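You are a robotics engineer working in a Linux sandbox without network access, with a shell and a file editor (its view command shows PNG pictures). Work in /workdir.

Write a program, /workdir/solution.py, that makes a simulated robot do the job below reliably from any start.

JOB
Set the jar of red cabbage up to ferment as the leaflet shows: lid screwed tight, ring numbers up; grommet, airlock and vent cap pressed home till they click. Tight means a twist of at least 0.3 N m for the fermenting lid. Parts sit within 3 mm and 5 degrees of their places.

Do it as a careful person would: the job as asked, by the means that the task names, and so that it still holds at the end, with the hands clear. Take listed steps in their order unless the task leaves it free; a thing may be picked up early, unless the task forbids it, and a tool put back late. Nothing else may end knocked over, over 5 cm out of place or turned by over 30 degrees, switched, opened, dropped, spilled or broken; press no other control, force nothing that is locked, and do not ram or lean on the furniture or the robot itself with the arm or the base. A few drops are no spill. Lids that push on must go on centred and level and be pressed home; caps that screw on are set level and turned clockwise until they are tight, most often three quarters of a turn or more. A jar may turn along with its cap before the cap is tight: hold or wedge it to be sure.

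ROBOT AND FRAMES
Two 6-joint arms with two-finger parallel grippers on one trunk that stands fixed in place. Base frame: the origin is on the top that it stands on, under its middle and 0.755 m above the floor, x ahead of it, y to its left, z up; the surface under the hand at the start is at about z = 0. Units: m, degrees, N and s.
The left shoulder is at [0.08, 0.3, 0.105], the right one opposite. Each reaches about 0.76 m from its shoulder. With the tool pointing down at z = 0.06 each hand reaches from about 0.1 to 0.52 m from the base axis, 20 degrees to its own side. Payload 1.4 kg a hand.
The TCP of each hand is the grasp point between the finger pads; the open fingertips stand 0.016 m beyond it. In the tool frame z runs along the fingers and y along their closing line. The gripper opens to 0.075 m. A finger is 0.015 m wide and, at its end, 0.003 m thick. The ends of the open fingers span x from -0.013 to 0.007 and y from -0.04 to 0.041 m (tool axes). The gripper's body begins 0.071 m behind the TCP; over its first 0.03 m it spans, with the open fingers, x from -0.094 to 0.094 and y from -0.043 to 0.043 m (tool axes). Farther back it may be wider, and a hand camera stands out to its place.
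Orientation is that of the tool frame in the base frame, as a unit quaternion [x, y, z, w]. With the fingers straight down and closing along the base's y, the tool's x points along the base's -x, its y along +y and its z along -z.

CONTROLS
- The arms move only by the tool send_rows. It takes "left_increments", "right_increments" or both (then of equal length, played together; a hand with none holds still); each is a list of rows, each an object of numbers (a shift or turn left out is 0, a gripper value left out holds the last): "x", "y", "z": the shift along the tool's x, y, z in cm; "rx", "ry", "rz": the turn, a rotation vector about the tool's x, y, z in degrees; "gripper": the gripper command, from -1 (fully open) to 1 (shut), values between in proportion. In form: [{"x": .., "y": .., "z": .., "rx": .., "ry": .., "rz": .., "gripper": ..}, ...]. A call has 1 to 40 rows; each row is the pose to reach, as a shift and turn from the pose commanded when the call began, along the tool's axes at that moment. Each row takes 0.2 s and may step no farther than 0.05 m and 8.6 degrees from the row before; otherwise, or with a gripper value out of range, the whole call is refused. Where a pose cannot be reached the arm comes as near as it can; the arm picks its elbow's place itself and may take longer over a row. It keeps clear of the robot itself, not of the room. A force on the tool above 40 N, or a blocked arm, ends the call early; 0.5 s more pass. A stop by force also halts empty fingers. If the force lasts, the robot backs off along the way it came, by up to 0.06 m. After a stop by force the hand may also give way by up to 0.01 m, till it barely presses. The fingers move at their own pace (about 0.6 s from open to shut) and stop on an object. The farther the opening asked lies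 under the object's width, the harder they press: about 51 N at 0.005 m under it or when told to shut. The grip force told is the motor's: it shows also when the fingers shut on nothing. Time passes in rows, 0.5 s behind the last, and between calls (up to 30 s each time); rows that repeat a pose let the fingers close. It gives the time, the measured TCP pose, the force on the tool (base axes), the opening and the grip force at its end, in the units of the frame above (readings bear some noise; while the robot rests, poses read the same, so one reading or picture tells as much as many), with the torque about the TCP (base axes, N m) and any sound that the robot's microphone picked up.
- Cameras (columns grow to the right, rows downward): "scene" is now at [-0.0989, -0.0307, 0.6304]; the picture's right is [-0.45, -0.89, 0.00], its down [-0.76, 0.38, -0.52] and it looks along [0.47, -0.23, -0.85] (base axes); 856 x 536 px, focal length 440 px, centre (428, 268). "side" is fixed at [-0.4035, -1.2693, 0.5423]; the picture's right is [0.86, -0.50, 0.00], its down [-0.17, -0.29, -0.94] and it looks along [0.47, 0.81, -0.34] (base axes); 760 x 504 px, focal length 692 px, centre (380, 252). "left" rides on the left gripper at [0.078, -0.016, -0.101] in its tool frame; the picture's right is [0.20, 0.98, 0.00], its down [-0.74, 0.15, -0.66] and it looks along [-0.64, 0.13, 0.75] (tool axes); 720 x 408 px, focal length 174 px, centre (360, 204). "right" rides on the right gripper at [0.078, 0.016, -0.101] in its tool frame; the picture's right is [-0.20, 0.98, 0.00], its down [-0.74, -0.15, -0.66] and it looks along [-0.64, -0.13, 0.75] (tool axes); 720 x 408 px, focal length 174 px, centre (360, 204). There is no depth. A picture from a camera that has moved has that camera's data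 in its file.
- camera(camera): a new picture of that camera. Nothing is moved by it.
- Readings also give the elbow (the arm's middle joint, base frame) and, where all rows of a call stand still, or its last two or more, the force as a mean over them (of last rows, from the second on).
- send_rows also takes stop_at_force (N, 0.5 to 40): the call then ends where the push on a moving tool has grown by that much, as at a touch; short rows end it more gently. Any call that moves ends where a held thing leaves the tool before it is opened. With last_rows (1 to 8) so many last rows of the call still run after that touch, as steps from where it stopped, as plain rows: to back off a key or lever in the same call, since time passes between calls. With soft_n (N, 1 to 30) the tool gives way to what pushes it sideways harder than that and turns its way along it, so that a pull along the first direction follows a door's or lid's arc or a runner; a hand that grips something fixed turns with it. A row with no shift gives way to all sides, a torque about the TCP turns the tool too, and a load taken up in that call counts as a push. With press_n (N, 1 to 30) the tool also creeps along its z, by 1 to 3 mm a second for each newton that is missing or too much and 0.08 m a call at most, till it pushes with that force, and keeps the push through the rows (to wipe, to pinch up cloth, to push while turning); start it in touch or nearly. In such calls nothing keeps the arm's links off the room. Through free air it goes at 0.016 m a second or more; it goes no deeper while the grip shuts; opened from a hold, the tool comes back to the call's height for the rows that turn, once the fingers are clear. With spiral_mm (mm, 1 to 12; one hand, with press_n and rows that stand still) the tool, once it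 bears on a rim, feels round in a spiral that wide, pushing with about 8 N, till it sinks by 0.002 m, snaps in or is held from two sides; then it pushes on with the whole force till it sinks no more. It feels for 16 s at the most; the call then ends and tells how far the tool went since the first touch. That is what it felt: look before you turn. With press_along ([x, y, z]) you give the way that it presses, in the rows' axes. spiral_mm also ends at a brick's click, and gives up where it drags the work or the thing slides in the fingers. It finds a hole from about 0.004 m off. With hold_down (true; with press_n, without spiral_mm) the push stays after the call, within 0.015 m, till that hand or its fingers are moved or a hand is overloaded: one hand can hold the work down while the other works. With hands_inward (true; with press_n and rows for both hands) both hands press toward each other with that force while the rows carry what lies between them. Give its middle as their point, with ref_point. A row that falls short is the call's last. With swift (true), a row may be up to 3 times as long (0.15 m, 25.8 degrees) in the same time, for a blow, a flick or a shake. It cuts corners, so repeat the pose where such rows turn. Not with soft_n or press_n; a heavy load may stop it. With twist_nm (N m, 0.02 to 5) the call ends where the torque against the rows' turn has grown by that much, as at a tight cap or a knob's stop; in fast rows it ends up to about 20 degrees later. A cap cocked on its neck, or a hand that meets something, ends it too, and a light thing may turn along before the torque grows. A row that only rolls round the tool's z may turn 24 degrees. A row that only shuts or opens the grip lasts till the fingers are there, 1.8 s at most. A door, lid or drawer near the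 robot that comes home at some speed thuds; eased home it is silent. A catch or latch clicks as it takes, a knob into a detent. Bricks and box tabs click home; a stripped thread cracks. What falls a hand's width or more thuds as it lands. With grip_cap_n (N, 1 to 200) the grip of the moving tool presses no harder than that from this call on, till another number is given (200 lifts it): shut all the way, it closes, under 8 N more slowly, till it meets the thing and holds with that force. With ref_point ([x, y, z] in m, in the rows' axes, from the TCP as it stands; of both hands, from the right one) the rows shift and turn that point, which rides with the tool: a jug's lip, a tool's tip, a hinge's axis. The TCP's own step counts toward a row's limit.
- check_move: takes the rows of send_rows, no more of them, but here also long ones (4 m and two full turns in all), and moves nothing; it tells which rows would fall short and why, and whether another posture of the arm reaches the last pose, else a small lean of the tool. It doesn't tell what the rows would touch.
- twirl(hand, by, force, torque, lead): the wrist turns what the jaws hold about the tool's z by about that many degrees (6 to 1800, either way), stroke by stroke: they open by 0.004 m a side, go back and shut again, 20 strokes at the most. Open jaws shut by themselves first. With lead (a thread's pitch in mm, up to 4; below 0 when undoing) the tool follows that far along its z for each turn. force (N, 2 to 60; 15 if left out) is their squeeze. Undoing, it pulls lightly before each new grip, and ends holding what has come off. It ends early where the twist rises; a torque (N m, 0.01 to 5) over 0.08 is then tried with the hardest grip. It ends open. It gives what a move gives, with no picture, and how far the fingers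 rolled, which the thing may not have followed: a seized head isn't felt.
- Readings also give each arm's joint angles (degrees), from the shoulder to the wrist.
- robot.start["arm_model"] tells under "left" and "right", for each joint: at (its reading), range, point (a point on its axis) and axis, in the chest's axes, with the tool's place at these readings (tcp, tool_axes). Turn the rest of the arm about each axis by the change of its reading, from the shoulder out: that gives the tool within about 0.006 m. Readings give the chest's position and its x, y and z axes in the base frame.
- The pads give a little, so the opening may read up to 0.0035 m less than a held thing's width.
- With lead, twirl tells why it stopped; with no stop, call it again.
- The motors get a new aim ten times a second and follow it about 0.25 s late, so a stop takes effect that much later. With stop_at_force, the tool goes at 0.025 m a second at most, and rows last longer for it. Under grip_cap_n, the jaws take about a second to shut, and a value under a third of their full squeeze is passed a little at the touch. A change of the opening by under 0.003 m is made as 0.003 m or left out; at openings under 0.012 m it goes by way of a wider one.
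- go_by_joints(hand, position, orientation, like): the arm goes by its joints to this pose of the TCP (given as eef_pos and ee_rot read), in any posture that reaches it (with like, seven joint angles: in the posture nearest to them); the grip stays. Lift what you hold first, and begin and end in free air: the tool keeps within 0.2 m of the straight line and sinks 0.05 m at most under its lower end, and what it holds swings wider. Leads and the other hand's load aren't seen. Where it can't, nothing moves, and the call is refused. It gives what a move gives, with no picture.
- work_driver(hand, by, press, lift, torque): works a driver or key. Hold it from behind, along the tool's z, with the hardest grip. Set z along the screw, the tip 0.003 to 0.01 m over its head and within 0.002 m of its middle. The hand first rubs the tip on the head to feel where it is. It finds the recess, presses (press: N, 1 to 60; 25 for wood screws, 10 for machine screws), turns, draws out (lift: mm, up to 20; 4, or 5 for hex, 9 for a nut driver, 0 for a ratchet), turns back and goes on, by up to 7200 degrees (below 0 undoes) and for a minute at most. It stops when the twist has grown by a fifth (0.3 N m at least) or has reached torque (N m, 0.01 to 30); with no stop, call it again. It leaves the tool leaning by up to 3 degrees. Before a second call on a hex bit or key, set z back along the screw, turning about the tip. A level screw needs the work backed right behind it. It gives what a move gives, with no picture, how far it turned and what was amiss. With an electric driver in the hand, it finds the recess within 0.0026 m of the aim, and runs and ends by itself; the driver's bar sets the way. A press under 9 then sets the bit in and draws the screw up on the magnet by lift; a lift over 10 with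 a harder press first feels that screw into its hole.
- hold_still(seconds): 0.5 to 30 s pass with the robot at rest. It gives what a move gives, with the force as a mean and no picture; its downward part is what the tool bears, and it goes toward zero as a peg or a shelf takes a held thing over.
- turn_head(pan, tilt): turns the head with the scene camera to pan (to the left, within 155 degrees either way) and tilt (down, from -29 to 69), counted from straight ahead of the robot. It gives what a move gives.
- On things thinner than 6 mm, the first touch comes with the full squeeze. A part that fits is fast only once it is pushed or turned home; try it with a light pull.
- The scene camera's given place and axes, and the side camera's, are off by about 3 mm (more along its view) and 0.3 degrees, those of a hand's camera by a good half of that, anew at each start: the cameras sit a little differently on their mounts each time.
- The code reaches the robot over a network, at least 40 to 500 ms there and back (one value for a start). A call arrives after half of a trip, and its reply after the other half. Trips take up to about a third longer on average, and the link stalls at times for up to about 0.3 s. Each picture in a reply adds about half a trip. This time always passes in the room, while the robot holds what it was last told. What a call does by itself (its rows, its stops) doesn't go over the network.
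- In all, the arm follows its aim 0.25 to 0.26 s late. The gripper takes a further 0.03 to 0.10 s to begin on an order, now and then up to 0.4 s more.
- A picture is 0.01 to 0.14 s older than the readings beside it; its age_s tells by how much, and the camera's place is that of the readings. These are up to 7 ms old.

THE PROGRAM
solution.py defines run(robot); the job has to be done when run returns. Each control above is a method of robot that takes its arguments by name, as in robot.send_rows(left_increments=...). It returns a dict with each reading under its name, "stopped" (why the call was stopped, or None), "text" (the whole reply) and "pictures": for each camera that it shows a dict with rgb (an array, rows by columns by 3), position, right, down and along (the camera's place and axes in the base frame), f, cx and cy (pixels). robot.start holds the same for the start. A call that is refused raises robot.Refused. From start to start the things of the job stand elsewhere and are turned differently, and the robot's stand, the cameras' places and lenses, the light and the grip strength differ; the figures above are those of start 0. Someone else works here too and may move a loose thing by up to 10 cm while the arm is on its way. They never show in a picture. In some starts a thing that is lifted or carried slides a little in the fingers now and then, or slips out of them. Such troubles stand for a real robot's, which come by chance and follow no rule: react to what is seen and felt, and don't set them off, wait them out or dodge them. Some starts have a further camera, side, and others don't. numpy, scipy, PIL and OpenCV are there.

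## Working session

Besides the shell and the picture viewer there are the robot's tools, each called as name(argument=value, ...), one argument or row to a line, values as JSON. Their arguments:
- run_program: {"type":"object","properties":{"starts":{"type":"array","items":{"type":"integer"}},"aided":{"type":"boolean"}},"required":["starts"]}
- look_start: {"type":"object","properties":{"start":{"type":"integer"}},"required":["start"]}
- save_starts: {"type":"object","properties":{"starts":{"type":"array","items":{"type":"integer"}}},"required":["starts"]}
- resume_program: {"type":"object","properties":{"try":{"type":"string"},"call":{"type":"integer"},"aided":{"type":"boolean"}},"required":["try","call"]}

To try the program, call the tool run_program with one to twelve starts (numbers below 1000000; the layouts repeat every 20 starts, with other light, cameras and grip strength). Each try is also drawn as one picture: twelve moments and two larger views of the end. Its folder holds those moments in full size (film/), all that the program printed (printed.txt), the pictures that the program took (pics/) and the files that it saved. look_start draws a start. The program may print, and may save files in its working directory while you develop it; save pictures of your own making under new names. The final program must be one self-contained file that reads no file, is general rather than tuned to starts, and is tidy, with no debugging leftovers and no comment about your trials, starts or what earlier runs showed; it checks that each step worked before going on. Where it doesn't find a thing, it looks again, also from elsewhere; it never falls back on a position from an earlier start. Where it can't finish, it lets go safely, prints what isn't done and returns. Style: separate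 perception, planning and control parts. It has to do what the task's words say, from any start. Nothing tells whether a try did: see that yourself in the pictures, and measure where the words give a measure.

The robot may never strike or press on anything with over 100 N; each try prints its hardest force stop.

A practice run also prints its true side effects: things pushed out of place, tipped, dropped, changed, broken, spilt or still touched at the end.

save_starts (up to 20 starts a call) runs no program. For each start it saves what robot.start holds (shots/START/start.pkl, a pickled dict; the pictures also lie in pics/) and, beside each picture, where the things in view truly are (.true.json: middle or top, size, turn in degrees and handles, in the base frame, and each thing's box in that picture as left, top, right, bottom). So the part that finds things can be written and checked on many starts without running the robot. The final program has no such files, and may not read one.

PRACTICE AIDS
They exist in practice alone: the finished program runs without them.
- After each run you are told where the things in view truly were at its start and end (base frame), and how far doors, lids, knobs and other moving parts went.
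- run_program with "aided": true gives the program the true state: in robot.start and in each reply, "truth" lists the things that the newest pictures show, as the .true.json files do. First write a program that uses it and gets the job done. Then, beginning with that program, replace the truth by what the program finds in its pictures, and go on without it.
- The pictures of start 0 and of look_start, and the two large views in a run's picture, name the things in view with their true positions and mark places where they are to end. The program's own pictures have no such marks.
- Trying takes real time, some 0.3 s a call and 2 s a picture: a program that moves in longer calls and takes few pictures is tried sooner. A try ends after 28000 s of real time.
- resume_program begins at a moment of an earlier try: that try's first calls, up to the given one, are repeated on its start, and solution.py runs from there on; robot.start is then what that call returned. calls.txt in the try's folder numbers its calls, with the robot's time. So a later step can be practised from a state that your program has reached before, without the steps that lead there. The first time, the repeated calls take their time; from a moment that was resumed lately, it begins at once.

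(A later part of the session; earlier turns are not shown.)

```bash
cd /workdir && cat src/p7_job.py
```

```text
# ======================================================================================
# The job
# ======================================================================================

FIRST_POSTURE = (0, 0.3, 0.2, 20)
SURVEY = ((25, 0.4, 0.26, 35, 30, -20), (55, 0.22, 0.2, 15, -20), (0, 0.25, 0.2, 16))
SECOND_SURVEY = ((-25, 0.36, 0.24, 32), (5, 0.42, 0.22, 32), (38, 0.42, 0.27, 40, -25, 20), (80, 0.17, 0.22, 18),
                 (25, 0.2, 0.22, 18, 30), (-60, 0.2, 0.22, 18))
HEAD_TURNS = ((0, 60), (-25, 58), (25, 58), (0, 45))
SURE, PLAUSIBLE = 0.55, 0.4
FIRM, LOOSE = spread_of(0.3 * MM, 0.25 * DEG), spread_of(2 * MM, 3 * DEG)
IN_HAND = spread_of(np.array([2, 0.8, 2]) * MM, np.array([1.5, 3, 1.5]) * DEG)
TIGHT, FREE_TWIST = 0.45, 0.15
ATTEMPTS = 7


class Room:
    """What is known of where the things are, and safe ways for the arms among them."""

    def __init__(self, rig):
        self.rig, self.rng = rig, np.random.default_rng(0)
        self.fixed = [BOARD, HOLDER, CABBAGE, JAR_WALL, *SOCKETS, *BACKDROP, HEAD_POST.moved(rig.sight.base)]
        self.loose, self.views = {}, []
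        self.placed = {JAR: Sighting(JAR, home(JAR), FIRM)}

    def solids(self, *but):
        return [sighting.solid for part, sighting in (*self.loose.items(), *self.placed.items())
                if part not in (JAR, *but)]

    def obstacles(self, hand, *but):
        other = self.rig.other(hand)
        return self.fixed + self.solids(*but) + clearing(other.model, other.q, other.opening)

    def landmarks(self):
        """The placed parts that show from outside and stay where they are."""
        shown = (LID, RING, GROMMET, AIRLOCK) if LID in self.placed else (JAR,)
        return [self.placed[part] for part in shown if part in self.placed]

    def look(self, camera, picture=None):
        held = [Solid(hand.part.shape, hand.tool @ hand.hold) for hand in self.rig.hands.values() if hand.part]
        return self.rig.look(camera, self.solids() + held, picture)

    def try_move(self, hand, q):
        """Takes an arm to a posture, round whatever is in the way. Tells whether there was a way."""
        if hand.lost:
            hand.jump(hand.q)
        nodes = route(hand.body, hand.q, q, self.obstacles(hand), self.rng)
        if nodes is not None:
            hand.travel(nodes, (24 if hand.part else 32) * MM)
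        return nodes is not None

    def move(self, hand, q):
        if not self.try_move(hand, q):
            raise Trouble(f"the {hand.side} arm finds no free way")

    def park(self, hand):
        q = standing(hand.model, hand.side, *PARKED)
        if np.abs(hand.q - q).max() > 5 * DEG:
            self.move(hand, q)

    def withdraw(self, hand):
        """Draws a hand away from whatever it is close to."""
        body, obstacles = hand.body, self.obstacles(hand)
        if body.gaps(hand.q, obstacles).min() < 12 * MM:
            tool = way_out(body, hand.tool, 40 * MM, obstacles)
            if tool is not None:
                hand.glide(tool)

    def take(self, hand, part, hold, width):
        """Shuts the fingers on a part."""
        hand.grip(0, STEP_OF[part].squeeze)
        say("  closed %.1f force %.1f" % (hand.opening / MM, hand.reading("grasp_force")))  # DEV
        if not -(10 if part is GROMMET else 5) * MM < hand.opening - width < 3 * MM:
            hand.grip(width + 12 * MM)
            raise Trouble(f"the fingers did not close on the {part.name}")
        hand.part, hand.hold, hand.width = part, hold, width
        del self.loose[part]

    def release(self, hand, frame=np.eye(4)):
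        """Lets go of a part and notes where that leaves it; the frame takes the world to how the hand sees it."""
        hand.ease()
        self.loose[hand.part] = Sighting(hand.part, inverse(frame) @ hand.tool @ hand.hold, LOOSE)
        hand.part = None
        hand.grip(hand.width + 10 * MM)

    def set_down(self, hand):
        """Puts a held part on a free spot of the board."""
        step = STEP_OF[hand.part]
        way = plan_setting_down(self.rig.sight.models, step, Grasp(hand.side, hand.hold, hand.width),
                                home(step.base), self.fixed + self.solids())
        if way is None:
            raise Trouble(f"there is no spot for the {step.part.name}")
        say("  setting down at", (way.tool @ way.hold)[:3, 3] / MM, (way.tool @ way.hold)[:3, 2], "cost %.1f" % way.cost)  # DEV
        self.park(self.rig.other(hand))
        self.move(hand, hand.joints_for(backed(way.tool, HOVER)))
        hand.glide(backed(way.tool, 15 * MM), 15 * MM)
        self.look(hand.side)
        hand.glide(backed(way.tool, -2 * MM), 4 * MM)
        self.release(hand)
        hand.glide(backed(way.tool, HOVER), 15 * MM)
        self.views = []

    def watch(self, hand, points, line, elevation, hiding=(), keep_clear=()):
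        """Brings a hand's camera to where it sees some points well. Tells whether there was such a place."""
        postures = vantages(hand.model, self.rig.sight.lenses[hand.side], points, line, elevation,
                            [HOLDER, CABBAGE, *hiding], [*self.obstacles(hand), *keep_clear], self.rng)
        return any(self.try_move(hand, q) for q in postures[:5])

    def tour(self, postures):
        """Looks over the table from both hands and from the head."""
        for hand in self.rig.hands.values():
            self.park(self.rig.other(hand))
            for posture in postures:
                q = standing(hand.model, hand.side, *posture)
                free = hand.arm.margin(q) > 2 * DEG and hand.body.gaps(q, self.obstacles(hand)).min() > TRAVEL_GAP
                if free and self.try_move(hand, q):
                    self.views.append(self.look(hand.side))
            self.park(hand)
            self.views.append(self.look(hand.side))
        self.views.append(self.look("scene"))

    def survey(self, start_pictures):
        self.views = [self.look(camera, start_pictures[camera]) for camera in ("scene", *SIDES)]
        for hand in self.rig.hands.values():
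            hand.jump(standing(hand.model, hand.side, *FIRST_POSTURE))
        self.tour(SURVEY)
        for part in PARTS:
            self.spot(part, self.views)

    def spot(self, part, views):
        """Searches the views for a part and notes where it is. Tells how sure that is."""
        self.loose.pop(part, None)
        sighting = search(part, views, self.solids())
        say("spot", part.name, sighting and tell(sighting))  # DEV
        if sighting is None or sighting.quality < PLAUSIBLE:
            return 0.0
        self.loose[part] = sighting
        return sighting.quality

    def close_views(self, points, line=None, elevation=45 * DEG):
        """Views of some points from close by, one from each hand that gets there."""
        views = []
        for hand in self.rig.hands.values():
            self.park(self.rig.other(hand))
            if self.watch(hand, points, line, elevation):
                views.append(self.look(hand.side))
        return views

    def look_closer(self, part):
        """Finds a part anew, with the help of close views of where it is taken to be."""
        views = self.close_views(self.loose[part].solid.corners)
        self.views += views
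        self.spot(part, views + [self.look("scene")])

    def find(self, part):
        """Where a loose part is; looks for it again, from ever more places, if that isn't known."""
        if part not in self.loose:
            self.views = []
            for postures in (SURVEY, SECOND_SURVEY):
                self.tour(postures)
                if self.spot(part, self.views) > SURE:
                    break
        if part not in self.loose:
            raise Trouble(f"the {part.name} is nowhere to be seen")
        return self.loose[part]

    def engaged(self, step, T):
        return step.engaged(self.placed[step.base].T, T)

    def empty_hands(self):
        """Makes both hands let go safely, whatever they were about, and parks them."""
        for hand in sorted(self.rig.hands.values(), key=lambda hand: hand.part is None):
            if hand.load.any():
                hand.ease()
            if hand.part:
                hand.grip(0, STEP_OF[hand.part].squeeze)
                if hand.opening < 4 * MM:
                    say("  LOST", hand.part.name)  # DEV
                    hand.part = None
                elif self.engaged(STEP_OF[hand.part], hand.tool @ hand.hold):
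                    self.release(hand)
            self.withdraw(hand)
            if hand.part:
                self.set_down(hand)
            self.park(hand)


class Pick:
    """Takes hold of a loose part, so that it can be put in its place."""

    def __init__(self, room, step, shunned):
        self.room, self.step, self.part, self.shunned = room, step, step.part, shunned
        self.views = []

    def plan(self):
        """Gives a grasp, and whether the part can go straight to its place with it."""
        room, step = self.room, self.step
        for planner in (plan_transfer, plan_transfer, plan_shifting):
            grasp = planner(room.rig.sight.models, step, rested(room.find(self.part)).T, room.placed[step.base].T,
                            room.fixed + room.solids(self.part), self.shunned)
            if grasp:
                say("grasp", planner.__name__, grasp.side, "lean %.0f cost %.1f" % (np.arctan2(-grasp.hold[0, 2], -grasp.hold[2, 2]) / DEG, grasp.cost))  # DEV
                return grasp, planner is plan_transfer
            if not self.views:
                room.look_closer(self.part)
                self.views = sharpest(room.views, room.find(self.part).place, 2)
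        del room.loose[self.part]
        raise Trouble(f"no hand can take the {self.part.name}")

    def check(self, hand):
        """Looks at the part again. Gives its sighting, or None if it is not where it was."""
        room = self.room
        known, others = room.loose[self.part], room.solids(self.part)
        view = room.look(hand.side)
        earlier = self.views[-2:] or (room.views and sharpest(room.views, known.place, 2, others))
        sighting = look_over(known, view, earlier, others)
        note("look", [sighting])  # DEV
        if sighting.quality > PLAUSIBLE and norm(sighting.place - known.place) < 8 * MM:
            room.loose[self.part] = sighting
            self.views.append(view)
            return sighting
        self.views, room.views = [], [view, room.look("scene")]
        room.spot(self.part, room.views)
        return None

    def approach(self, hand, grasp):
        """Brings open fingers round the part. Gives its pose as the hand sees it, or None if it has moved."""
        room = self.room
        room.park(room.rig.other(hand))
        hand.spread(grasp.opening)
        room.move(hand, hand.joints_for(backed(grasp.tool, HOVER)))
        sighting = self.check(hand)
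        if sighting is None:
            return None
        better = best_grasp(hand.side, hand.model, grasp.hold, grasp.width, sighting.solid,
                            room.obstacles(hand, self.part))
        if not np.isfinite(better.cost):
            return None
        hand.spread(better.opening)
        tool = tool_for(sighting.seen, grasp.hold, better.tool)
        if angle_between(tool[:3, Y], grasp.tool[:3, Y]) > 12 * DEG:
            room.move(hand, hand.joints_for(backed(better.tool, HOVER)))
        top = sighting.solid.corners[:, Z].max() - apply(better.tool, FINGERTIP)[:, Z].min()
        hand.glide(backed(tool, top + 8 * MM), 15 * MM)
        for last in (False, True):
            sighting = self.check(hand)
            if sighting is None:
                hand.glide(backed(tool, HOVER), 15 * MM)
                return None
            tool = tool_for(sighting.seen, grasp.hold, tool)
            if last:
                hand.reach(tool, (0.7, 0.6, 1.0), 0.9 * MM)
            else:
                hand.glide(backed(tool, 1 * MM))
            say("  at grasp", in_tool(hand.tool, tool))  # DEV
        return sighting.seen

    def run(self):
        """Gives the hand that holds the part: lifted, unless it sits on its base already."""
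        room = self.room
        for _ in range(7):
            grasp, direct = self.plan()
            hand = room.rig.hands[grasp.side]
            self.shunned.append(grasp)
            seen = self.approach(hand, grasp)
            if seen is None:
                self.shunned.pop()
                continue
            engaged, hold = room.engaged(self.step, room.loose[self.part].T), inverse(hand.tool) @ seen
            room.take(hand, self.part, pinched(hold) if grasp.width == self.step.width else hold, grasp.width)
            if not (direct and engaged):
                hand.glide(backed(hand.tool, HOVER - 10 * MM), 12 * MM)
            if direct:
                return hand
            room.set_down(hand)
            self.views = []
        raise Trouble(f"the {self.part.name} could not be approached")


class Work:
    """A hand at work on a part on the jar, while the other hand's camera watches from the side."""

    def __init__(self, room, step, hand):
        self.room, self.step, self.hand, self.part = room, step, hand, step.part
        self.watcher, self.frame, self.like = "scene", np.eye(4), hand.tool

    @property
    def base_pose(self):
        """The pose of what the part goes on, as this hand sees it."""
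        return self.frame @ self.room.placed[self.step.base].T

    @property
    def axis(self):
        return self.base_pose[:3, Z]

    @property
    def foot(self):
        """The middle of the part's lower end in the tool frame."""
        return apply(self.hand.hold, [(0, 0, -self.part.shape.height / 2)])[0]

    @property
    def offset(self):
        return self.step.offset(self.base_pose, self.hand.tool @ self.hand.hold)

    def tool_at(self, height):
        return tool_for(self.step.goal(self.base_pose, height), self.hand.hold, self.like)

    def post_watcher(self):
        """Brings the free hand's camera to the side of the work; failing that, the head has to watch."""
        room, step, hand = self.room, self.step, self.hand
        tools = np.array([self.tool_at(h) for h in (step.entry, deepest(step, hand.hold), step.entry + 30 * MM)])
        postures = [q for q in hand.model.joints_for(tools) if hand.arm.margin(q) > 0] + [hand.q]
        radius = min(self.part.shape.radius, step.base.shape.radius)
        height, around = grid(np.array([-30, 0, 0, 25]) * MM - self.part.shape.height / 2, TURNS[::9])
        points = apply(step.goal(self.base_pose, step.entry), Shape.revolve(np.c_[radius + 0 * height, height], around))
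        line = unit(np.cross(UP, (tools[0] @ hand.model.lens())[:3, 3]))
        watcher = room.rig.other(hand)
        posted = room.watch(watcher, points, line, 22 * DEG, hand.model.blocks(postures[0], hand.opening),
                            [block for q in postures for block in clearing(hand.model, q, hand.opening)])
        self.watcher = watcher.side if posted else "scene"
< truncated lines 323-374 >
...ig, self.room.rig.clicks
        for force in np.arange(7, strength(self.hand.model, self.hand.tool, self.foot) + 0.1, 3):
            self.push(force)
            if rig.clicks > clicks:
                break
        self.push(4)


class Pressing(Work):
    """Presses home, with the fingertips on its top, a part that sits on its base."""

    def __init__(self, room, step, shunned):
        top = along_axis(room.loose[step.part].place * UP, UP)
        plan = plan_pressing(room.rig.sight.models, step, top, room.fixed + room.solids(step.part, step.base), shunned)
        if plan is None:
            raise Trouble(f"the {step.part.name} cannot be pressed")
        say("pressing", plan.side, "lean %.0f cost %.1f" % (np.arctan2(-plan.hold[0, 2], -plan.hold[2, 2]) / DEG, plan.cost))  # DEV
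        super().__init__(room, step, room.rig.hands[plan.side])
        self.hand.hold, self.like = plan.hold, plan.tool
        shunned.append(plan)

    def run(self):
        room, hand, step = self.room, self.hand, self.step
        room.park(room.rig.other(hand))
        hand.spread(step.crown)
        room.move(hand, hand.joints_for(backed(self.like, 20 * MM)))
        self.post_watcher()
        hand.glide(backed(self.like, 7 * MM))
        sighting = self.locate()
        if not room.engaged(step, sighting.T):
            raise Trouble(f"the {self.part.name} does not sit right to be pressed")
        height = step.offset(self.base_pose, sighting.seen)[Z]
        hand.glide(self.tool_at(height + 3 * MM))
        self.poise(self.tool_at(height + 3 * MM), 0.8 * MM)
        self.stroke([self.tool_at(height), self.tool_at(height - 2 * MM)], np.outer((0, -4), self.axis))
        if step.finish == "click":
            self.click()
        hand.ease()
        hand.glide(backed(hand.tool, 18 * MM))
        hand.grip(40 * MM)


class Fitting(Work):
    """Brings a held part home and lets it go."""

    def __init__(self, room, step, hand):
        super().__init__(room, step, hand)
        self.slant = np.clip(2.5 * MM / abs(step.bore), 3 * DEG, 10 * DEG)

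    @property
    def engaged(self):
        return self.step.engaged(self.base_pose, self.hand.tool @ self.hand.hold)

    def measure(self):
        """Finds how the part lies in the hand and where its base is."""
        hand = self.hand
        cov = in_axes_of(hand.tool) @ IN_HAND @ in_axes_of(hand.tool).T
        held = self.gauge(Sighting(self.part, hand.tool @ pinched(hand.hold), cov, held=True))
        if held.quality < 0.25:
            raise Trouble(f"the {self.part.name} is not seen in the hand")
        hand.hold = inverse(hand.tool) @ held.seen
        say("  offset", self.offset / MM, "entry", self.step.entry / MM, "tilt %.1f" % (angle_between(held.axis, UP) / DEG))  # DEV

    def carry(self):
        """Brings the part over its base, anew if it turns out to have slid in the fingers."""
        room, step, hand = self.room, self.step, self.hand
        for _ in range(3):
            planned = hand.hold
            self.like, cost = best_placing(hand.model, step, planned, self.base_pose, room.fixed + room.solids())
            if not np.isfinite(cost):
                break
            above = hand.model.joints_for(np.array([self.tool_at(step.entry + gap * MM) for gap in (26, 20, 14)]))
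            room.park(room.rig.other(hand))
            room.move(hand, above[(hand.arm.margin(above) > 2 * DEG).argmax()])
            self.post_watcher()
            self.measure()
            if angle_between(planned[:3, Z], hand.hold[:3, Z]) < 7 * DEG:
                return
        raise Trouble(f"the {self.part.name} cannot be put in as it is held")

    def sides(self):
        """The sides toward which the arm can dip the part, best first."""
        hand, axis, tool = self.hand, self.axis, self.tool_at(self.step.entry)
        closing = unit(tool[:3, Y] - axis * (tool[:3, Y] @ axis))
        around = TURNS[::9]
        lows = np.outer(np.cos(around), closing) + np.outer(np.sin(around), np.cross(axis, closing))
        tools = np.array([[slanted(tool, self.foot, axis, low, self.slant, 0)] for low in lows])
        cost = Body(hand.model, hand.opening).cost(tools, self.room.obstacles(hand), -1 * MM) + 2 * np.abs(np.sin(around))
        return list(lows[np.argsort(cost)][:np.isfinite(cost).sum()])

    def try_straight(self):
        """Lowers the part as it is to sit."""
        step = self.step
        self.hand.glide(self.tool_at(step.entry + 4 * MM), 6 * MM)
        self.poise(self.tool_at(step.entry + 3 * MM), 1 * MM)
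        self.measure()
        self.poise(self.tool_at(step.entry + 3 * MM), min(0.35 * step.play, 0.7 * MM))
        self.stroke([self.tool_at(step.entry - depth * MM) for depth in (1, 5)], np.outer((0, -3), self.axis))

    def try_slanted(self, low):
        """Dips one side of the part past the rim, draws it against the wall there and rights it."""
        step, dip = self.step, abs(self.step.bore) * np.sin(self.slant)
        aside = np.sign(step.bore) * (step.play + 1.5 * MM)

        def tool(height, slant, shift):
            return slanted(self.tool_at(step.entry + height), self.foot, self.axis, low, slant, shift)

        self.hand.glide(tool(dip + 3 * MM, self.slant, aside), 6 * MM)
        self.measure()
        self.poise(tool(dip + 2 * MM, self.slant, aside), 0.7 * MM)
        down, across = -self.axis, -np.sign(step.bore) * low
        self.stroke([tool(-1.5 * MM, self.slant, aside), tool(-2.5 * MM, self.slant, -aside),
                     tool(-4 * MM, 0.3 * self.slant, -0.5 * aside), tool(-6 * MM, 0, 0)],
                    [1.0 * down, 1.5 * down + 2 * across, 3 * down + 1.5 * across, 3 * down])

    def enter(self):
        """Lowers the part till it overlaps its base; where it catches on the rim, lifts it and aims anew."""
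        hand, step = self.hand, self.step
        sides = self.sides()[:4]
        for low in [None] * 2 * int(step.play > 1.5 * MM) + sides + [None] + sides:
            if low is None:
                self.try_straight()
            else:
                self.try_slanted(low)
            say("  lowered", low, self.offset / MM, hand.reading("wrist_force"))  # DEV
            self.measure()
            if self.engaged:
                return
            hand.ease()
            hand.glide(backed(hand.tool, max(step.entry - self.offset[Z], 0) + 6 * MM))
        raise Trouble(f"the {self.part.name} does not go in")

    def centre(self):
        """Lowers a part that nothing guides, again till it is in the middle. The weight takes the plate along."""
        hand, lowest = self.hand, deepest(self.step, self.hand.hold)
        if self.part is WEIGHT:
            self.room.placed[PLATE] = Sighting(PLATE, home(PLATE), LOOSE)
        for tolerance in np.array([1.0, 1.1, 1.3, 1.5]) * MM:
            hand.glide(self.tool_at(lowest + 3 * MM), 5 * MM)
            self.measure()
            if self.step.finish == "drop":
                self.poise(self.tool_at(lowest), 0.5 * MM)
            else:
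                self.poise(self.tool_at(lowest + 2 * MM), 0.5 * MM)
                self.stroke([self.tool_at(lowest - 1.5 * MM)], [-self.axis])
            self.measure()
            if norm(self.offset[:2]) < tolerance:
                break

    def seat(self):
        """Takes a guided part down till it bears."""
        self.hand.glide(self.tool_at(max(self.step.seat - 2 * MM, self.offset[Z] - 15 * MM)), 5 * MM)
        self.push(3)
        self.push(5)
        self.measure()

    def strokes(self, sense):
        """Turns the lid on and on (clockwise for a sense of -1), gripping anew where the wrist can go no
        farther. After each move it yields how far that went and the twist against it, less that of free running."""
        hand, room, twists = self.hand, self.room, [FREE_TWIST]

        def swung(tool, angles):
            return self.base_pose @ turn(Z, angles) @ inverse(self.base_pose) @ tool

        def free(direction):
            angles = direction * np.arange(0, 44) * 5 * DEG
            tools = np.stack([swung(self.tool_at(h), angles[1:]) for h in (self.step.seat, self.offset[Z])], 1)
            cost = Body(hand.model, hand.width + 10 * MM).cost(tools, room.obstacles(hand), least_margin=3.5 * DEG)
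            return angles[:np.logical_and.accumulate(np.isfinite(cost)).sum() + 1]

        for _ in range(10):
            start = self.like = hand.tool
            before, gone, span, twist = hand.q, 0.0, abs(free(sense)[-1]), 0.0
            while gone < span - DEG:
                step = min(span - gone, (19.5 if twist < 0.08 else 5 if twist < 0.22 else 2) * DEG)
                path = []
                for angle in gone + np.linspace(0, step, int(step / (7 * DEG)) + 2)[1:]:
                    self.like = swung(start, sense * angle)
                    path.append(hand.joints_for(self.tool_at(self.offset[Z] - 0.3 * MM)))
                hand.follow(np.array(path), hand.model.torques(np.array(path), self.foot, -4 * UP), before, 0)
                before, gone = path[-1], gone + step
                twists.append(-sense * hand.twist(self.base_pose[:3, 3]))
                twist = twists[-1] - np.clip(np.percentile(twists, 35), 0.05, 0.25)
                say("  turned %.0f lag %.1f twist %.2f net %.2f" % (gone / DEG, difference(hand.tool, self.like)[5] / DEG, twists[-1], twist), self.offset / MM, hand.reading("wrist_force"))  # DEV
                yield step, twist
            room.release(hand, self.frame)
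            self.like = hand.tool
            tools = swung(self.tool_at(self.offset[Z]), free(-sense))
            hand.follow(hand.joints_for(tools))
            hand.reach(tools[-1], (1, 1, 1), 1.2 * MM)
            room.take(hand, LID, inverse(hand.tool) @ self.frame @ room.loose[LID].T, hand.width)
            self.measure()

    def screw(self, task):
        """Turns the lid till it is tight. If it binds early, it is cocked: then it is turned back and started anew."""
        self.room.park(self.room.rig.other(self.hand))
        self.watcher = "scene"
        for _ in range(3):
            before = 0.0
            for step, twist in self.strokes(-1):
                task.turned += step
                if twist > TIGHT and before > TIGHT / 3:
                    break
                before = twist
            else:
                break
            if task.turned > 240 * DEG:
                task.tight = True
                return
            for step, _ in self.strokes(1):
                task.turned -= step
                if task.turned < -60 * DEG:
                    break
            task.turned = 0.0
        raise Trouble("the lid does not get tight")

    def run(self, task):
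        if self.engaged:
            self.post_watcher()
            self.measure()
        else:
            self.carry()
            self.enter()
        if self.step.finish in ("loose", "drop"):
            self.centre()
        else:
            self.seat()
        if self.step.finish == "screw":
            self.screw(task)
        if self.part is AIRLOCK:
            self.click()
        self.room.release(self.hand, self.frame)
        self.room.withdraw(self.hand)
        if self.step.finish == "screw":
            self.post_watcher()


class Task:
    """One step of the leaflet. It is taken up from wherever its part is, till it is seen to be done."""

    def __init__(self, room, step):
        self.room, self.step, self.part = room, step, step.part
        self.first_clicks, self.turned, self.tight = room.rig.clicks, 0.0, False
        self.grasps, self.pressings = [], []

    @property
    def fast(self):
        """Whether the part has been made fast, as far as it has to be."""
        return {"click": self.room.rig.clicks > self.first_clicks, "screw": self.tight}.get(self.step.finish, True)

    def check_place(self, sighting, attempt):
        """Raises Trouble unless the part is seen in its place. One that has clicked or is tight can be nowhere else."""
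        miss = sighting.place - home(self.part)[:3, 3]
        slack = 4.5 * MM if self.step.finish in ("click", "screw") else 3 * MM
        aside = min(slack, (1.6 + 0.4 * attempt) * MM) if self.part is WEIGHT else slack
        tilt = angle_between(sighting.axis, UP)
        say("  ended", miss / MM, "tilt %.1f" % (tilt / DEG), "fast", self.fast)  # DEV
        if norm(miss[:2]) > aside or abs(miss[Z]) > slack or tilt > max(4.5 * DEG, 0.6 * slack / self.part.shape.radius):
            raise Trouble(f"the {self.part.name} is not in its place")

    def attempt(self, number):
        room, step = self.room, self.step
        work = None
        if not (step.finish in ("click", "set") and room.engaged(step, room.find(self.part).T)):
            work = Fitting(room, step, Pick(room, step, self.grasps).run())
            work.run(self)
        if work is None or not self.fast:
            work = Pressing(room, step, self.pressings)
            work.run()
        if not self.fast:
            raise Trouble(f"the {self.part.name} did not click")
        if step.finish == "drop":
            room.loose[self.part] = Sighting(self.part, home(self.part), LOOSE)
            work.gauge(room.loose[self.part])
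        else:
            self.check_place(work.locate(), number)
        seen = room.loose.pop(self.part)
        room.placed[self.part] = (Sighting(PLATE, seen.T, spread_of(1.5 * MM, 1.5 * DEG)) if self.part is PLATE
                                  else Sighting(self.part, home(self.part), FIRM))

    def run(self):
        for number in range(ATTEMPTS):
            try:
                if number:
                    self.room.empty_hands()
                return self.attempt(number)
            except Trouble as trouble:
                say("TROUBLE", trouble, truly(self.part))  # DEV
                if number == ATTEMPTS - 1:
                    raise


def prepare(robot):
    """Finds the board, if need be with the head turned, and then the parts."""
    rig = Rig(robot)
    pictures = dict(robot.start["pictures"])
    for pan, tilt in HEAD_TURNS:
        if rig.sight.anchor(pictures["scene"]):
            room = Room(rig)
            begin(room)  # DEV
            room.survey(pictures)
            return room
        rig.call("turn_head", pan=pan, tilt=tilt)
        pictures["scene"] = rig.picture("scene")
    raise Trouble("the board is nowhere to be seen")


def run(robot):
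    room, to_do = None, list(LEAFLET)
    try:
        room = prepare(robot)
        to_do = [step for step in to_do if step.part not in room.placed]  # DEV
        while to_do:
            mark(to_do[0])  # DEV
            Task(room, to_do[0]).run()
            to_do.pop(0)
    except Trouble as trouble:
        print(f"Not done: {', '.join(step.part.name for step in to_do)} ({trouble})")
    try:
        if room:
            room.empty_hands()
    except Trouble as trouble:
        print(f"The hands are not clear: {trouble}")
    finish()  # DEV
```

```bash
cd /workdir && sed -n 318,380p src/p7_job.py
```

```text
        line = unit(np.cross(UP, (tools[0] @ hand.model.lens())[:3, 3]))
        watcher = room.rig.other(hand)
        posted = room.watch(watcher, points, line, 22 * DEG, hand.model.blocks(postures[0], hand.opening),
                            [block for q in postures for block in clearing(hand.model, q, hand.opening)])
        self.watcher = watcher.side if posted else "scene"
        say("  watcher", self.watcher)  # DEV

    def gauge(self, guess):
        """Measures the part, and the plate if that is its base, against the jar from both cameras."""
        room = self.room
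        views, marks = [room.look(self.hand.side), room.look(self.watcher)], room.landmarks()
        aiming = self.step.base is PLATE and not room.engaged(self.step, inverse(self.frame) @ guess.T)
        if aiming:
            marks.append(room.placed[PLATE])
        sighting, *marks = gauge(guess, marks, views, room.solids(self.part, *[mark.part for mark in marks]))
        note("measure" if guess.held else "inspect", [sighting, *marks], guess.T if guess.held else None)  # DEV
        self.frame = sighting.seen @ inverse(sighting.T)
        if aiming:
            room.placed[PLATE] = Sighting(PLATE, marks[-1].T, room.placed[PLATE].cov)
        return sighting

    def locate(self):
        """Measures the part where it has been left."""
        room = self.room
        sighting = room.loose[self.part] = self.gauge(Sighting(self.part, room.loose[self.part].T, LOOSE))
        if sighting.quality < 0.3:
            del room.loose[self.part]
            raise Trouble(f"the {self.part.name} is not where it was left")
        return sighting

    def poise(self, tool, tolerance):
        """Settles the part's foot where it would be with the tool at a pose; its height matters less."""
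        hand = self.hand
        q = hand.joints_for(tool)
        rates = hand.arm.jacobian(hand.model.chain(q), apply(tool, [self.foot])[0])
        measure = np.r_[np.diag([1, 1, 0.4]) @ rates[:3], 0.015 * rates[3:5]]
        hand.settle(q, measure, tolerance, 4)
        say("  poised", measure @ (q - hand.q) / MM)  # DEV

    def stroke(self, tools, forces):
        """Takes the tool through some poses, bearing with a force at the part's foot in each."""
        hand = self.hand
        shares = np.arange(1, 4 * len(tools) + 1) / 4
        ends = np.r_[[hand.q], hand.joints_for(np.array(tools))]
        path, forces = (np.transpose([np.interp(shares, np.arange(len(ends)), column) for column in table.T])
                        for table in (ends, np.r_[[np.zeros(3)], forces]))
        hand.follow(path, hand.model.torques(path, self.foot, forces))

    def push(self, force):
        """Presses the part along its base's axis."""
        hand = self.hand
        hand.press(hand.joints_for(self.tool_at(self.offset[Z])), self.foot, -force * self.axis)
        say("  pushed %.0f" % force, self.offset / MM, hand.reading("wrist_force"), "open %.1f" % (hand.opening / MM), truly(self.part))  # DEV

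    def click(self):
        """Pushes ever harder till the part clicks."""
        rig, clicks = self.room.rig, self.room.rig.clicks
        for force in np.arange(7, strength(self.hand.model, self.hand.tool, self.foot) + 0.1, 3):
            self.push(force)
            if rig.clicks > clicks:
                break
        self.push(4)
```

```bash
cd /workdir && cat src/p0_geometry.py src/p1_things.py src/p1_z_parts.py
```

```text
"""Sets a jar of red cabbage up to ferment, in the order of its leaflet.

The file has five parts: geometry, models (of the things and the robot), perception, planning
and control. The job itself is put together from them at the end.

Lengths are in metres and angles in radians, except in tables marked mm. The world frame has its
origin on the table under the middle of the board, x across the board and z up.
"""
import copy
import itertools

import cv2
import numpy as np
from scipy.linalg import block_diag
from scipy.sparse.csgraph import dijkstra
from scipy.spatial import ConvexHull
from scipy.spatial.transform import Rotation

# ======================================================================================
# Geometry
# ======================================================================================

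MM = 1e-3
DEG = np.pi / 180
UP = np.array([0.0, 0.0, 1.0])
X, Y, Z = 0, 1, 2


def norm(v):
    return np.linalg.norm(v, axis=-1)


def unit(v):
    return v / (norm(v)[..., None] + 1e-12)


def dot(a, b):
    return (a * b).sum(-1)


def angle_between(a, b):
    return np.arccos(np.clip(dot(unit(a), unit(b)), -1, 1))


def pose(place=(0, 0, 0), axes=np.eye(3)):
    """4 x 4 pose(s) from a place and a rotation matrix."""
    place, axes = np.asarray(place, float), np.asarray(axes, float)
    out = np.zeros(np.broadcast_shapes(place.shape[:-1], axes.shape[:-2]) + (4, 4))
    out[..., :3, :3], out[..., :3, 3], out[..., 3, 3] = axes, place, 1
    return out


def turn(axis, angle):
    """Pose(s) of a turn about the X, Y or Z axis."""
    i, j = (axis + 1) % 3, (axis + 2) % 3
    out = np.zeros(np.shape(angle) + (4, 4))
    out[..., axis, axis] = out[..., 3, 3] = 1
    out[..., i, i] = out[..., j, j] = np.cos(angle)
    out[..., j, i] = np.sin(angle)
    out[..., i, j] = -out[..., j, i]
    return out


def inverse(T):
    axes = np.swapaxes(T[..., :3, :3], -1, -2)
    return pose(-(axes @ T[..., :3, 3:])[..., 0], axes)


def apply(T, points):
    """Points (n x 3) carried by one pose or by each of many."""
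    return np.asarray(points, float) @ np.swapaxes(T[..., :3, :3], -1, -2) + T[..., None, :3, 3]


def spin(vector):
    """Rotation matrix of a rotation vector."""
    return cv2.Rodrigues(np.asarray(vector, float))[0]


def spin_vector(axes):
    return Rotation.from_matrix(axes).as_rotvec()


def nudged(T, step):
    """A pose shifted by step[:3] and turned about its own origin by step[3:], in world axes."""
    return pose(T[:3, 3] + step[:3], spin(step[3:]) @ T[:3, :3])


def difference(A, B):
    """The step that nudges pose B to pose A."""
    return np.r_[A[:3, 3] - B[:3, 3], spin_vector(A[:3, :3] @ B[:3, :3].T)]


def carried(lever):
    """The matrix that turns a step of a body into the step of a frame that rides on it, a lever away."""
    rates = np.eye(6)
    rates[:3, 3:] = np.cross(lever, np.eye(3))
    return rates


def in_axes_of(T):
    """The matrix that turns a step along a pose's own axes into one along the world's."""
    return np.kron(np.eye(2), T[:3, :3])


def along_axis(place, axis):
    """A pose whose z is the given axis and whose y is level."""
    axis = unit(np.asarray(axis, float))
    side = np.cross(UP, axis)
    side = unit(side) if norm(side) > 1e-6 else np.array([0.0, 1.0, 0.0])
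    return pose(place, np.c_[np.cross(side, axis), side, axis])


def grid(*values):
    """Every combination of the values, as one flat array for each."""
    return [a.ravel() for a in np.meshgrid(*values, indexing="ij")]


def spread_of(place, tilt):
    """The covariance of a pose from the spread of its place and of its tilt."""
    return np.diag(np.r_[np.broadcast_to(place, 3), np.broadcast_to(tilt, 3)] ** 2)


def robust_weight(residual, scale):
    return 1 / (1 + (residual / scale) ** 2) ** 2


class Block:
    """A convex body, kept as its corners and the planes that bound it."""

    def __init__(self, corners, planes=None):
        self.corners = np.asarray(corners, float)
        if planes is None:
            planes = np.unique(np.round(ConvexHull(self.corners).equations, 6), axis=0)
        self.planes = planes

    @classmethod
    def box(cls, xs, ys, zs):
        """From its spans in mm."""
        return cls(np.transpose(grid(xs, ys, zs)) * MM)

    @classmethod
    def drum(cls, x, y, radius, zs):
        """An upright cylinder, in mm."""
        around, z = grid(np.arange(10) * np.pi / 5, zs)
        return cls(np.c_[x + radius * np.cos(around), y + radius * np.sin(around), z] * MM)

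    def moved(self, T):
        return Block(apply(T, self.corners), self.planes @ inverse(T))

    def grown(self, margin):
        return Block(self.corners, self.planes - (0, 0, 0, margin))

    def distance(self, points):
        """How far points lie outside; near the corners it errs on the short side."""
        return (points @ self.planes[:, :3].T + self.planes[:, 3]).max(-1)

    def hides(self, eye, points):
        """Which points lie behind the body as seen from the eye."""
        height = self.planes[:, :3] @ eye + self.planes[:, 3]
        rate = (points - eye) @ self.planes[:, :3].T
        crossing = -height / np.where(np.abs(rate) < 1e-12, 1e-12, rate)
        enter = np.where(rate < 0, crossing, 0).max(-1)
        leave = np.where(rate < 0, 1, crossing).min(-1)
        return enter < leave


# ======================================================================================
# Models: the board and what is fixed to it
# ======================================================================================

BOARD_HALF = np.array([120, 310]) * MM
BOARD_TOP = 12 * MM
BOARD_COLOUR = np.array([110.0, 122.0, 106.0])
JAR_RIM = 136 * MM
WORK_AREA = np.array([290, 620]) * MM
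LEAFLET_FACE = np.array([(266.8, -140, 3.3), (266.8, 280.4, 3.3), (418.1, 280.4, 265.6), (418.1, -140, 265.6)]) * MM

BOARD = Block.box((-120, 120), (-310, 310), (-10, 12))
HOLDER = Block.box((-56, 56), (-56, 56), (0, 38))
CABBAGE = Block.box((-44, 44), (-44, 44), (12, 86))
GLASS = Block.drum(0, 0, 50, (80, 138))
SOCKETS = [Block.drum(50, -120, 17, (0, 32)), Block.drum(-69, -201, 15, (0, 20))]
BACKDROP = [Block.box((258, 700), (-900, 900), (0, 130)), Block.box((300, 700), (-900, 900), (0, 450))]
HEAD_POST = Block.drum(-20, 0, 70, (0, 700))


def board_edges(eye):
    """Lines (from, to, side on which it is darker) that can be seen from the eye whatever the
    stage of the job: the outlines of board, holder and leaflet."""
    lines = []
    for k, sign in zip(*grid((X, Y), (-1, 1))):
        out, run = np.eye(3)[k] * sign, np.eye(3)[1 - k]
        if eye @ out > BOARD_HALF[k]:
            middle, dark = out * (BOARD_HALF[k] - 0.4 * MM) + 11.2 * MM * UP, out - UP
        else:
            middle = out * (BOARD_HALF[k] - 2.4 * MM) + 10 * MM * UP
            dark = unit(np.cross(eye - middle, run))
            dark *= np.sign(dark @ out)
            middle += 2 * MM * dark
        lines.append((middle - run * BOARD_HALF[1 - k], middle + run * BOARD_HALF[1 - k], dark))
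        if eye @ out > 70 * MM:
            middle = (55.6 * out + 36.6 * UP) * MM
            lines.append((middle - run * 52 * MM, middle + run * 52 * MM, out - UP))
    for a, b in zip(LEAFLET_FACE, np.roll(LEAFLET_FACE, -1, 0)):
        lines.append((a, b, unit(a + b - 2 * LEAFLET_FACE.mean(0))))
    return lines


# ======================================================================================
# Models: the parts
# ======================================================================================

class Shape:
    """A solid of revolution, given by its section (radius, height in mm; anticlockwise).
    Its frame lies on its axis at half its height, with z toward the end that is to be on top."""

    def __init__(self, section):
        section = np.array(section, float) * MM
        self.radius, self.height = section.max(0)
        self.section = section - (0, self.height / 2)
        self.reach = norm(self.section).max()
        self.normals = unit(np.roll(self.section, -1, 0) - self.section)[:, ::-1] * (1, -1)
        self.cell = 0.25 * MM
        self.filled = np.zeros((int(self.radius / self.cell) + 3, int(self.height / self.cell) + 5), np.uint8)
        cv2.fillPoly(self.filled, [np.round(section[:, ::-1] / self.cell + (2, 0)).astype(np.int32)], 1)
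        self.outlines = {}
        around, k = grid(np.arange(12) * np.pi / 6, np.flatnonzero(section[:, 0] > 0))
        self.corners = self.revolve(self.section[k], around)

    @staticmethod
    def revolve(in_section, around):
        radius, height = np.moveaxis(np.asarray(in_section), -1, 0)
        return np.stack(np.broadcast_arrays(radius * np.cos(around), radius * np.sin(around), height), -1)

    def contains(self, points):
        i = np.minimum(norm(points[..., :2]) / self.cell + 0.5, self.filled.shape[0] - 1).astype(int)
        j = np.clip((points[..., 2] + self.height / 2) / self.cell + 2.5, 0, self.filled.shape[1] - 1).astype(int)
        return self.filled[i, j] > 0

    def distance(self, points):
        """How far points (in the shape's frame) lie outside the solid."""
        flat = np.stack([norm(points[..., :2]), points[..., 2]], -1)[..., None, :] - self.section
        sides = np.roll(self.section, -1, 0) - self.section
        share = np.clip(dot(flat, sides) / dot(sides, sides), 0, 1)
        return norm(flat - share[..., None] * sides).min(-1) * np.where(self.contains(points), -1, 1)

    def outline(self, T, eye):
        """The edges that show from the eye when the shape has pose T: their points, runs and outward
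        directions in the world, and which of them lie against the background."""
        local = apply(inverse(T), [eye])[0]
        key = (round(np.arctan2(local[2], norm(local[:2])) / (2 * DEG)), round(np.log(norm(local)) / 0.15))
        if key not in self.outlines:
            self.outlines[key] = self.trace(self.revolve(
                np.exp(key[1] * 0.15) * np.array([np.cos(key[0] * 2 * DEG), np.sin(key[0] * 2 * DEG)]), 0))
        points, runs, outs, outer = self.outlines[key]
        T = T @ turn(Z, np.arctan2(local[1], local[0]))
        return apply(T, points), runs @ T[:3, :3].T, outs @ T[:3, :3].T, outer

    def trace(self, eye):
        """Rims and flanks as seen from an eye in the shape's x-z plane."""
        spacing = np.clip(self.reach / 11, 1.2 * MM, 3.5 * MM)
        found = []
        for i, (corner, normal) in enumerate(zip(self.section, self.normals)):
            before, after = self.normals[i - 1], self.section[(i + 1) % len(self.section)]
            if corner[0] > 0 and before[0] * normal[1] - before[1] * normal[0] > 0:
                around = np.linspace(0, 2 * np.pi, max(14, int(2 * np.pi * corner[0] / spacing)), endpoint=False)
                points = self.revolve(corner, around)
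                faces = sum(dot(self.revolve(n, around), eye - points) > 0 for n in (before, normal))
                sharp = (faces == 1) | ((faces == 2) & (before @ normal < 0.5))
                found.append([a[sharp] for a in (points, self.revolve((1, 0), around + np.pi / 2),
                                                 self.revolve(unit(before + normal), around), faces == 1)])
            grazing = (normal @ corner - normal[1] * eye[2]) / (normal[0] * eye[0] + 1e-12)
            if normal[0] > 0.05 and abs(grazing) < 1:
                count = max(1, int(norm(after - corner) / spacing))
                share, around = grid((np.arange(count) + 0.5) / count, np.arccos(grazing) * np.array([-1, 1]))
                found.append([self.revolve(corner + share[:, None] * (after - corner), around),
                              self.revolve(unit(after - corner), around), self.revolve(normal, around), share > 0])
        points, runs, outs, rims = (np.concatenate(column) for column in zip(*found))
        rays = unit(eye - points)[:, None] * np.arange(0, 2 * self.reach, 0.8 * MM)[:, None]
        hidden = self.contains((points + 0.6 * MM * outs)[:, None] + rays).any(1)
        outer = rims & ~self.contains((points + 1.5 * MM * outs)[:, None] - rays).any(1)
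        return [a[~hidden] for a in (points, runs, outs, outer)]


class Solid:
    """A shape at a pose; it serves wherever a Block does."""

    def __init__(self, shape, T):
        self.shape, self.T = shape, T
        self.corners = apply(T, shape.corners)

    def moved(self, T):
        return Solid(self.shape, T @ self.T)

    def distance(self, points):
        local = apply(inverse(self.T), points)
        distance = norm(local) - self.shape.reach
        near = distance < 30 * MM
        distance[near] = self.shape.distance(local[near])
        return distance

    def hides(self, eye, points):
        eye, points = apply(inverse(self.T), [eye])[0], apply(inverse(self.T), points)
        rays, reach = unit(points - eye), self.shape.reach
        near = norm(np.cross(rays, eye)) < reach
        lengths = -dot(rays[near], eye)[:, None] + np.arange(-reach, reach, 1 * MM)
        inside = self.shape.contains(eye + rays[near, None] * lengths[..., None])
        near[near] = (inside & (lengths < norm(points[near] - eye)[:, None])).any(1)
        return near


class Colour:
    """A range of colours: middle and spread of log(red/green), log(blue/green) and log(brightness),
    and how the first two drift with the third."""

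    def __init__(self, middle, spread, drift):
        self.middle = np.float32(middle)
        self.whiten = np.float32(np.array([(1, 0, 0), (0, 1, 0), (-drift[0], -drift[1], 1)]) / spread)

    @staticmethod
    def of(rgb):
        red, green, blue = np.moveaxis(np.maximum(rgb, 0) + 6, -1, 0)
        return np.log(np.stack([red / green, blue / green, (red + green + blue) / 360], -1))

    def misfit(self, colours):
        return np.square((colours - self.middle) @ self.whiten) @ np.ones(3, np.float32)


GROUNDS = (Colour((-0.09, -0.16, -0.3), (0.022, 0.03, 0.35), (-0.06, 0.11)),
           Colour((0.43, -0.35, -0.95), (0.1, 0.11, 0.4), (-0.2, 0.12)))


class Part:
    """What is known of a part beforehand; its weight is in newtons."""

    def __init__(self, name, section, colour, weight=0.1):
        self.name, self.shape, self.colour, self.weight = name, Shape(section), colour, weight


PLATE = Part("press plate", [(0, 0), (35.1, 0), (35.1, 2.6), (6.2, 2.6), (6.2, 42), (0, 42)],
             Colour((-0.41, -0.72, -0.5), (0.065, 0.11, 0.4), (0.08, 0.34)))
WEIGHT = Part("stoneware weight", [(7.1, 0), (33, 0), (33, 12.5), (12.9, 12.5), (12.9, 31), (7.1, 31)],
              Colour((0.115, -0.325, -0.15), (0.03, 0.036, 0.35), (-0.06, 0.14)), 1.1)
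LID = Part("fermenting lid", [(7.2, 16), (41.5, 16), (41.5, 0), (44.9, 0), (44.9, 19), (21.5, 19), (21.5, 37.7),
                              (15.8, 37.7), (15.8, 49), (7.2, 49)],
           Colour((0.04, -0.12, 0.05), (0.027, 0.032, 0.33), (-0.06, 0.11)), 0.35)
RING = Part("day counter ring", [(16.55, 0), (25.9, 0), (25.9, 10), (16.55, 10)],
            Colour((-0.39, 0.35, -0.6), (0.13, 0.11, 0.55), (0.21, -0.12)))
GROMMET = Part("grommet", [(4.6, 0), (6.2, 0), (6.2, 9.5), (11.6, 9.5), (11.6, 17), (4.6, 17)],
               Colour((0.05, -0.085, -1.6), (0.05, 0.055, 0.38), (-0.04, 0.04)))
AIRLOCK = Part("airlock", [(0, 0), (2.3, 0), (3.9, 2.7), (3.9, 14.8), (8.2, 14.8), (8.2, 19.4), (15, 26.2), (15, 77),
                           (14, 77), (14, 30), (0, 30)],
               Colour((-0.04, -0.05, 0.3), (0.03, 0.027, 0.24), (-0.03, 0.06)))
FLOAT = Part("airlock float", [(0, 26.5), (8.7, 26.5), (8.7, 0), (9.9, 0), (9.9, 28), (0, 28)],
             Colour((0.245, -1.25, -0.35), (0.055, 0.25, 0.45), (-0.04, 0.16)))
CAP = Part("vent cap", [(0, 8), (16.5, 8), (16.5, 0), (19.1, 0), (19.1, 11), (0, 11)],
           Colour((1.1, -0.22, -0.55), (0.17, 0.06, 0.42), (-0.11, 0.14)))
PARTS = (PLATE, RING, CAP, FLOAT, WEIGHT, LID, AIRLOCK, GROMMET)
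ROLLERS = (GROMMET, AIRLOCK, FLOAT)
JAR = Part("jar", [(38.1, 0), (39.6, 0), (39.6, 2.2), (38.1, 2.2)],
           Colour((0.02, -0.09, 0.15), (0.07, 0.05, 0.3), (0, 0.05)))
JAR_WALL = Solid(Shape([(37.5, 0), (54, 0), (54, 30), (41, 38), (40, 52), (37.5, 52)]), pose((0, 0, 111 * MM)))


class Step:
    """How a part is held and where it goes. Lengths are given in mm.

    `width` is the part's where it is gripped, with the fingertips one of the heights `tips` over its
    foot, and `crown` the opening at which both fingertips bear on its top. `entry` and `seat` are the
    heights of its foot over the foot of its base where the two begin to overlap and where it is home.
    `bore` is the radius on which they fit, below zero if the part goes into its base and not over
    it, and `play` the gap between them.
    """

    def __init__(self, part, base, finish, width, tips, crown, leans, squeeze, entry, seat, bore, play):
        self.part, self.base, self.finish = part, base, finish
        self.tips, self.leans, self.squeeze = np.array(tips) * MM, np.array(leans) * DEG, squeeze
        self.width, self.crown, self.entry, self.seat = np.array([width, crown, entry, seat]) * MM
        self.bore, self.play = bore * MM, play * MM

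    def goal(self, base_pose, height):
        """The part's pose with its foot at a height over the foot of its base."""
        return base_pose @ pose((0, 0, height + (self.part.shape.height - self.base.shape.height) / 2))

    def offset(self, base_pose, part_pose):
        """Where the part's foot is, in the axes of its base and from the foot of that."""
        foot = apply(inverse(base_pose) @ part_pose, [(0, 0, -self.part.shape.height / 2)])[0]
        return foot + (0, 0, self.base.shape.height / 2)

    def engaged(self, base_pose, part_pose):
        """Whether the part has gone into its base, or over it."""
        offset = self.offset(base_pose, part_pose)
        return (self.seat - 8 * MM < offset[Z] < self.entry - 3 * MM and norm(offset[:2]) < self.play + 4.5 * MM
                and angle_between(base_pose[:3, Z], part_pose[:3, Z]) < 20 * DEG)


STEEP, MIDDLING, SLOPING = (15, 8, 22, 0, 30), (18, 12, 25, 6, 32), (30, 24, 36, 18, 44)
SIDEWAYS = (75, 65, 85, 55, 95, 110, -75, -65, -85, -55, -95, -110)
LEAFLET = (
    #    part    base     finish   width tips          crown leans             squeeze entry seat  bore   play
    Step(PLATE,   JAR,     "loose", 12.4, [24],         0,  STEEP,               30, 2.2, -42.5, -35.1, 2.4),
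    Step(WEIGHT,  PLATE,   "loose", 25.8, [16],         17, STEEP,               50, 42,  3.2,   7.1,   0.9),
    Step(LID,     JAR,     "screw", 43.0, [22],         20, STEEP,               50, 2.2, -13.6, 41.5,  1.2),
    Step(RING,    LID,     "set",   51.8, [2],          39, MIDDLING,            25, 49,  37.7,  16.5,  0.8),
    Step(GROMMET, LID,     "click", 23.2, [10.5],       13, MIDDLING + SIDEWAYS, 10, 49,  41,    -6.2,  1.0),
    Step(AIRLOCK, GROMMET, "click", 30.0, [42, 54, 32], 26, SIDEWAYS,            50, 17,  2.2,   -3.9,  2.0),
    Step(FLOAT,   AIRLOCK, "drop",  19.8, [16],         0,  SLOPING + SIDEWAYS,  15, 77,  33.5,  -9.9,  3.1),
    Step(CAP,     AIRLOCK, "click", 38.2, [2],          13, SLOPING,             25, 77,  69,    16.5,  1.2),
)
STEP_OF = {step.part: step for step in LEAFLET}


def home(part):
    """The pose at which a part is to end."""
    if part is JAR:
        return pose((0, 0, JAR_RIM))
    return STEP_OF[part].goal(home(STEP_OF[part].base), STEP_OF[part].seat)
```

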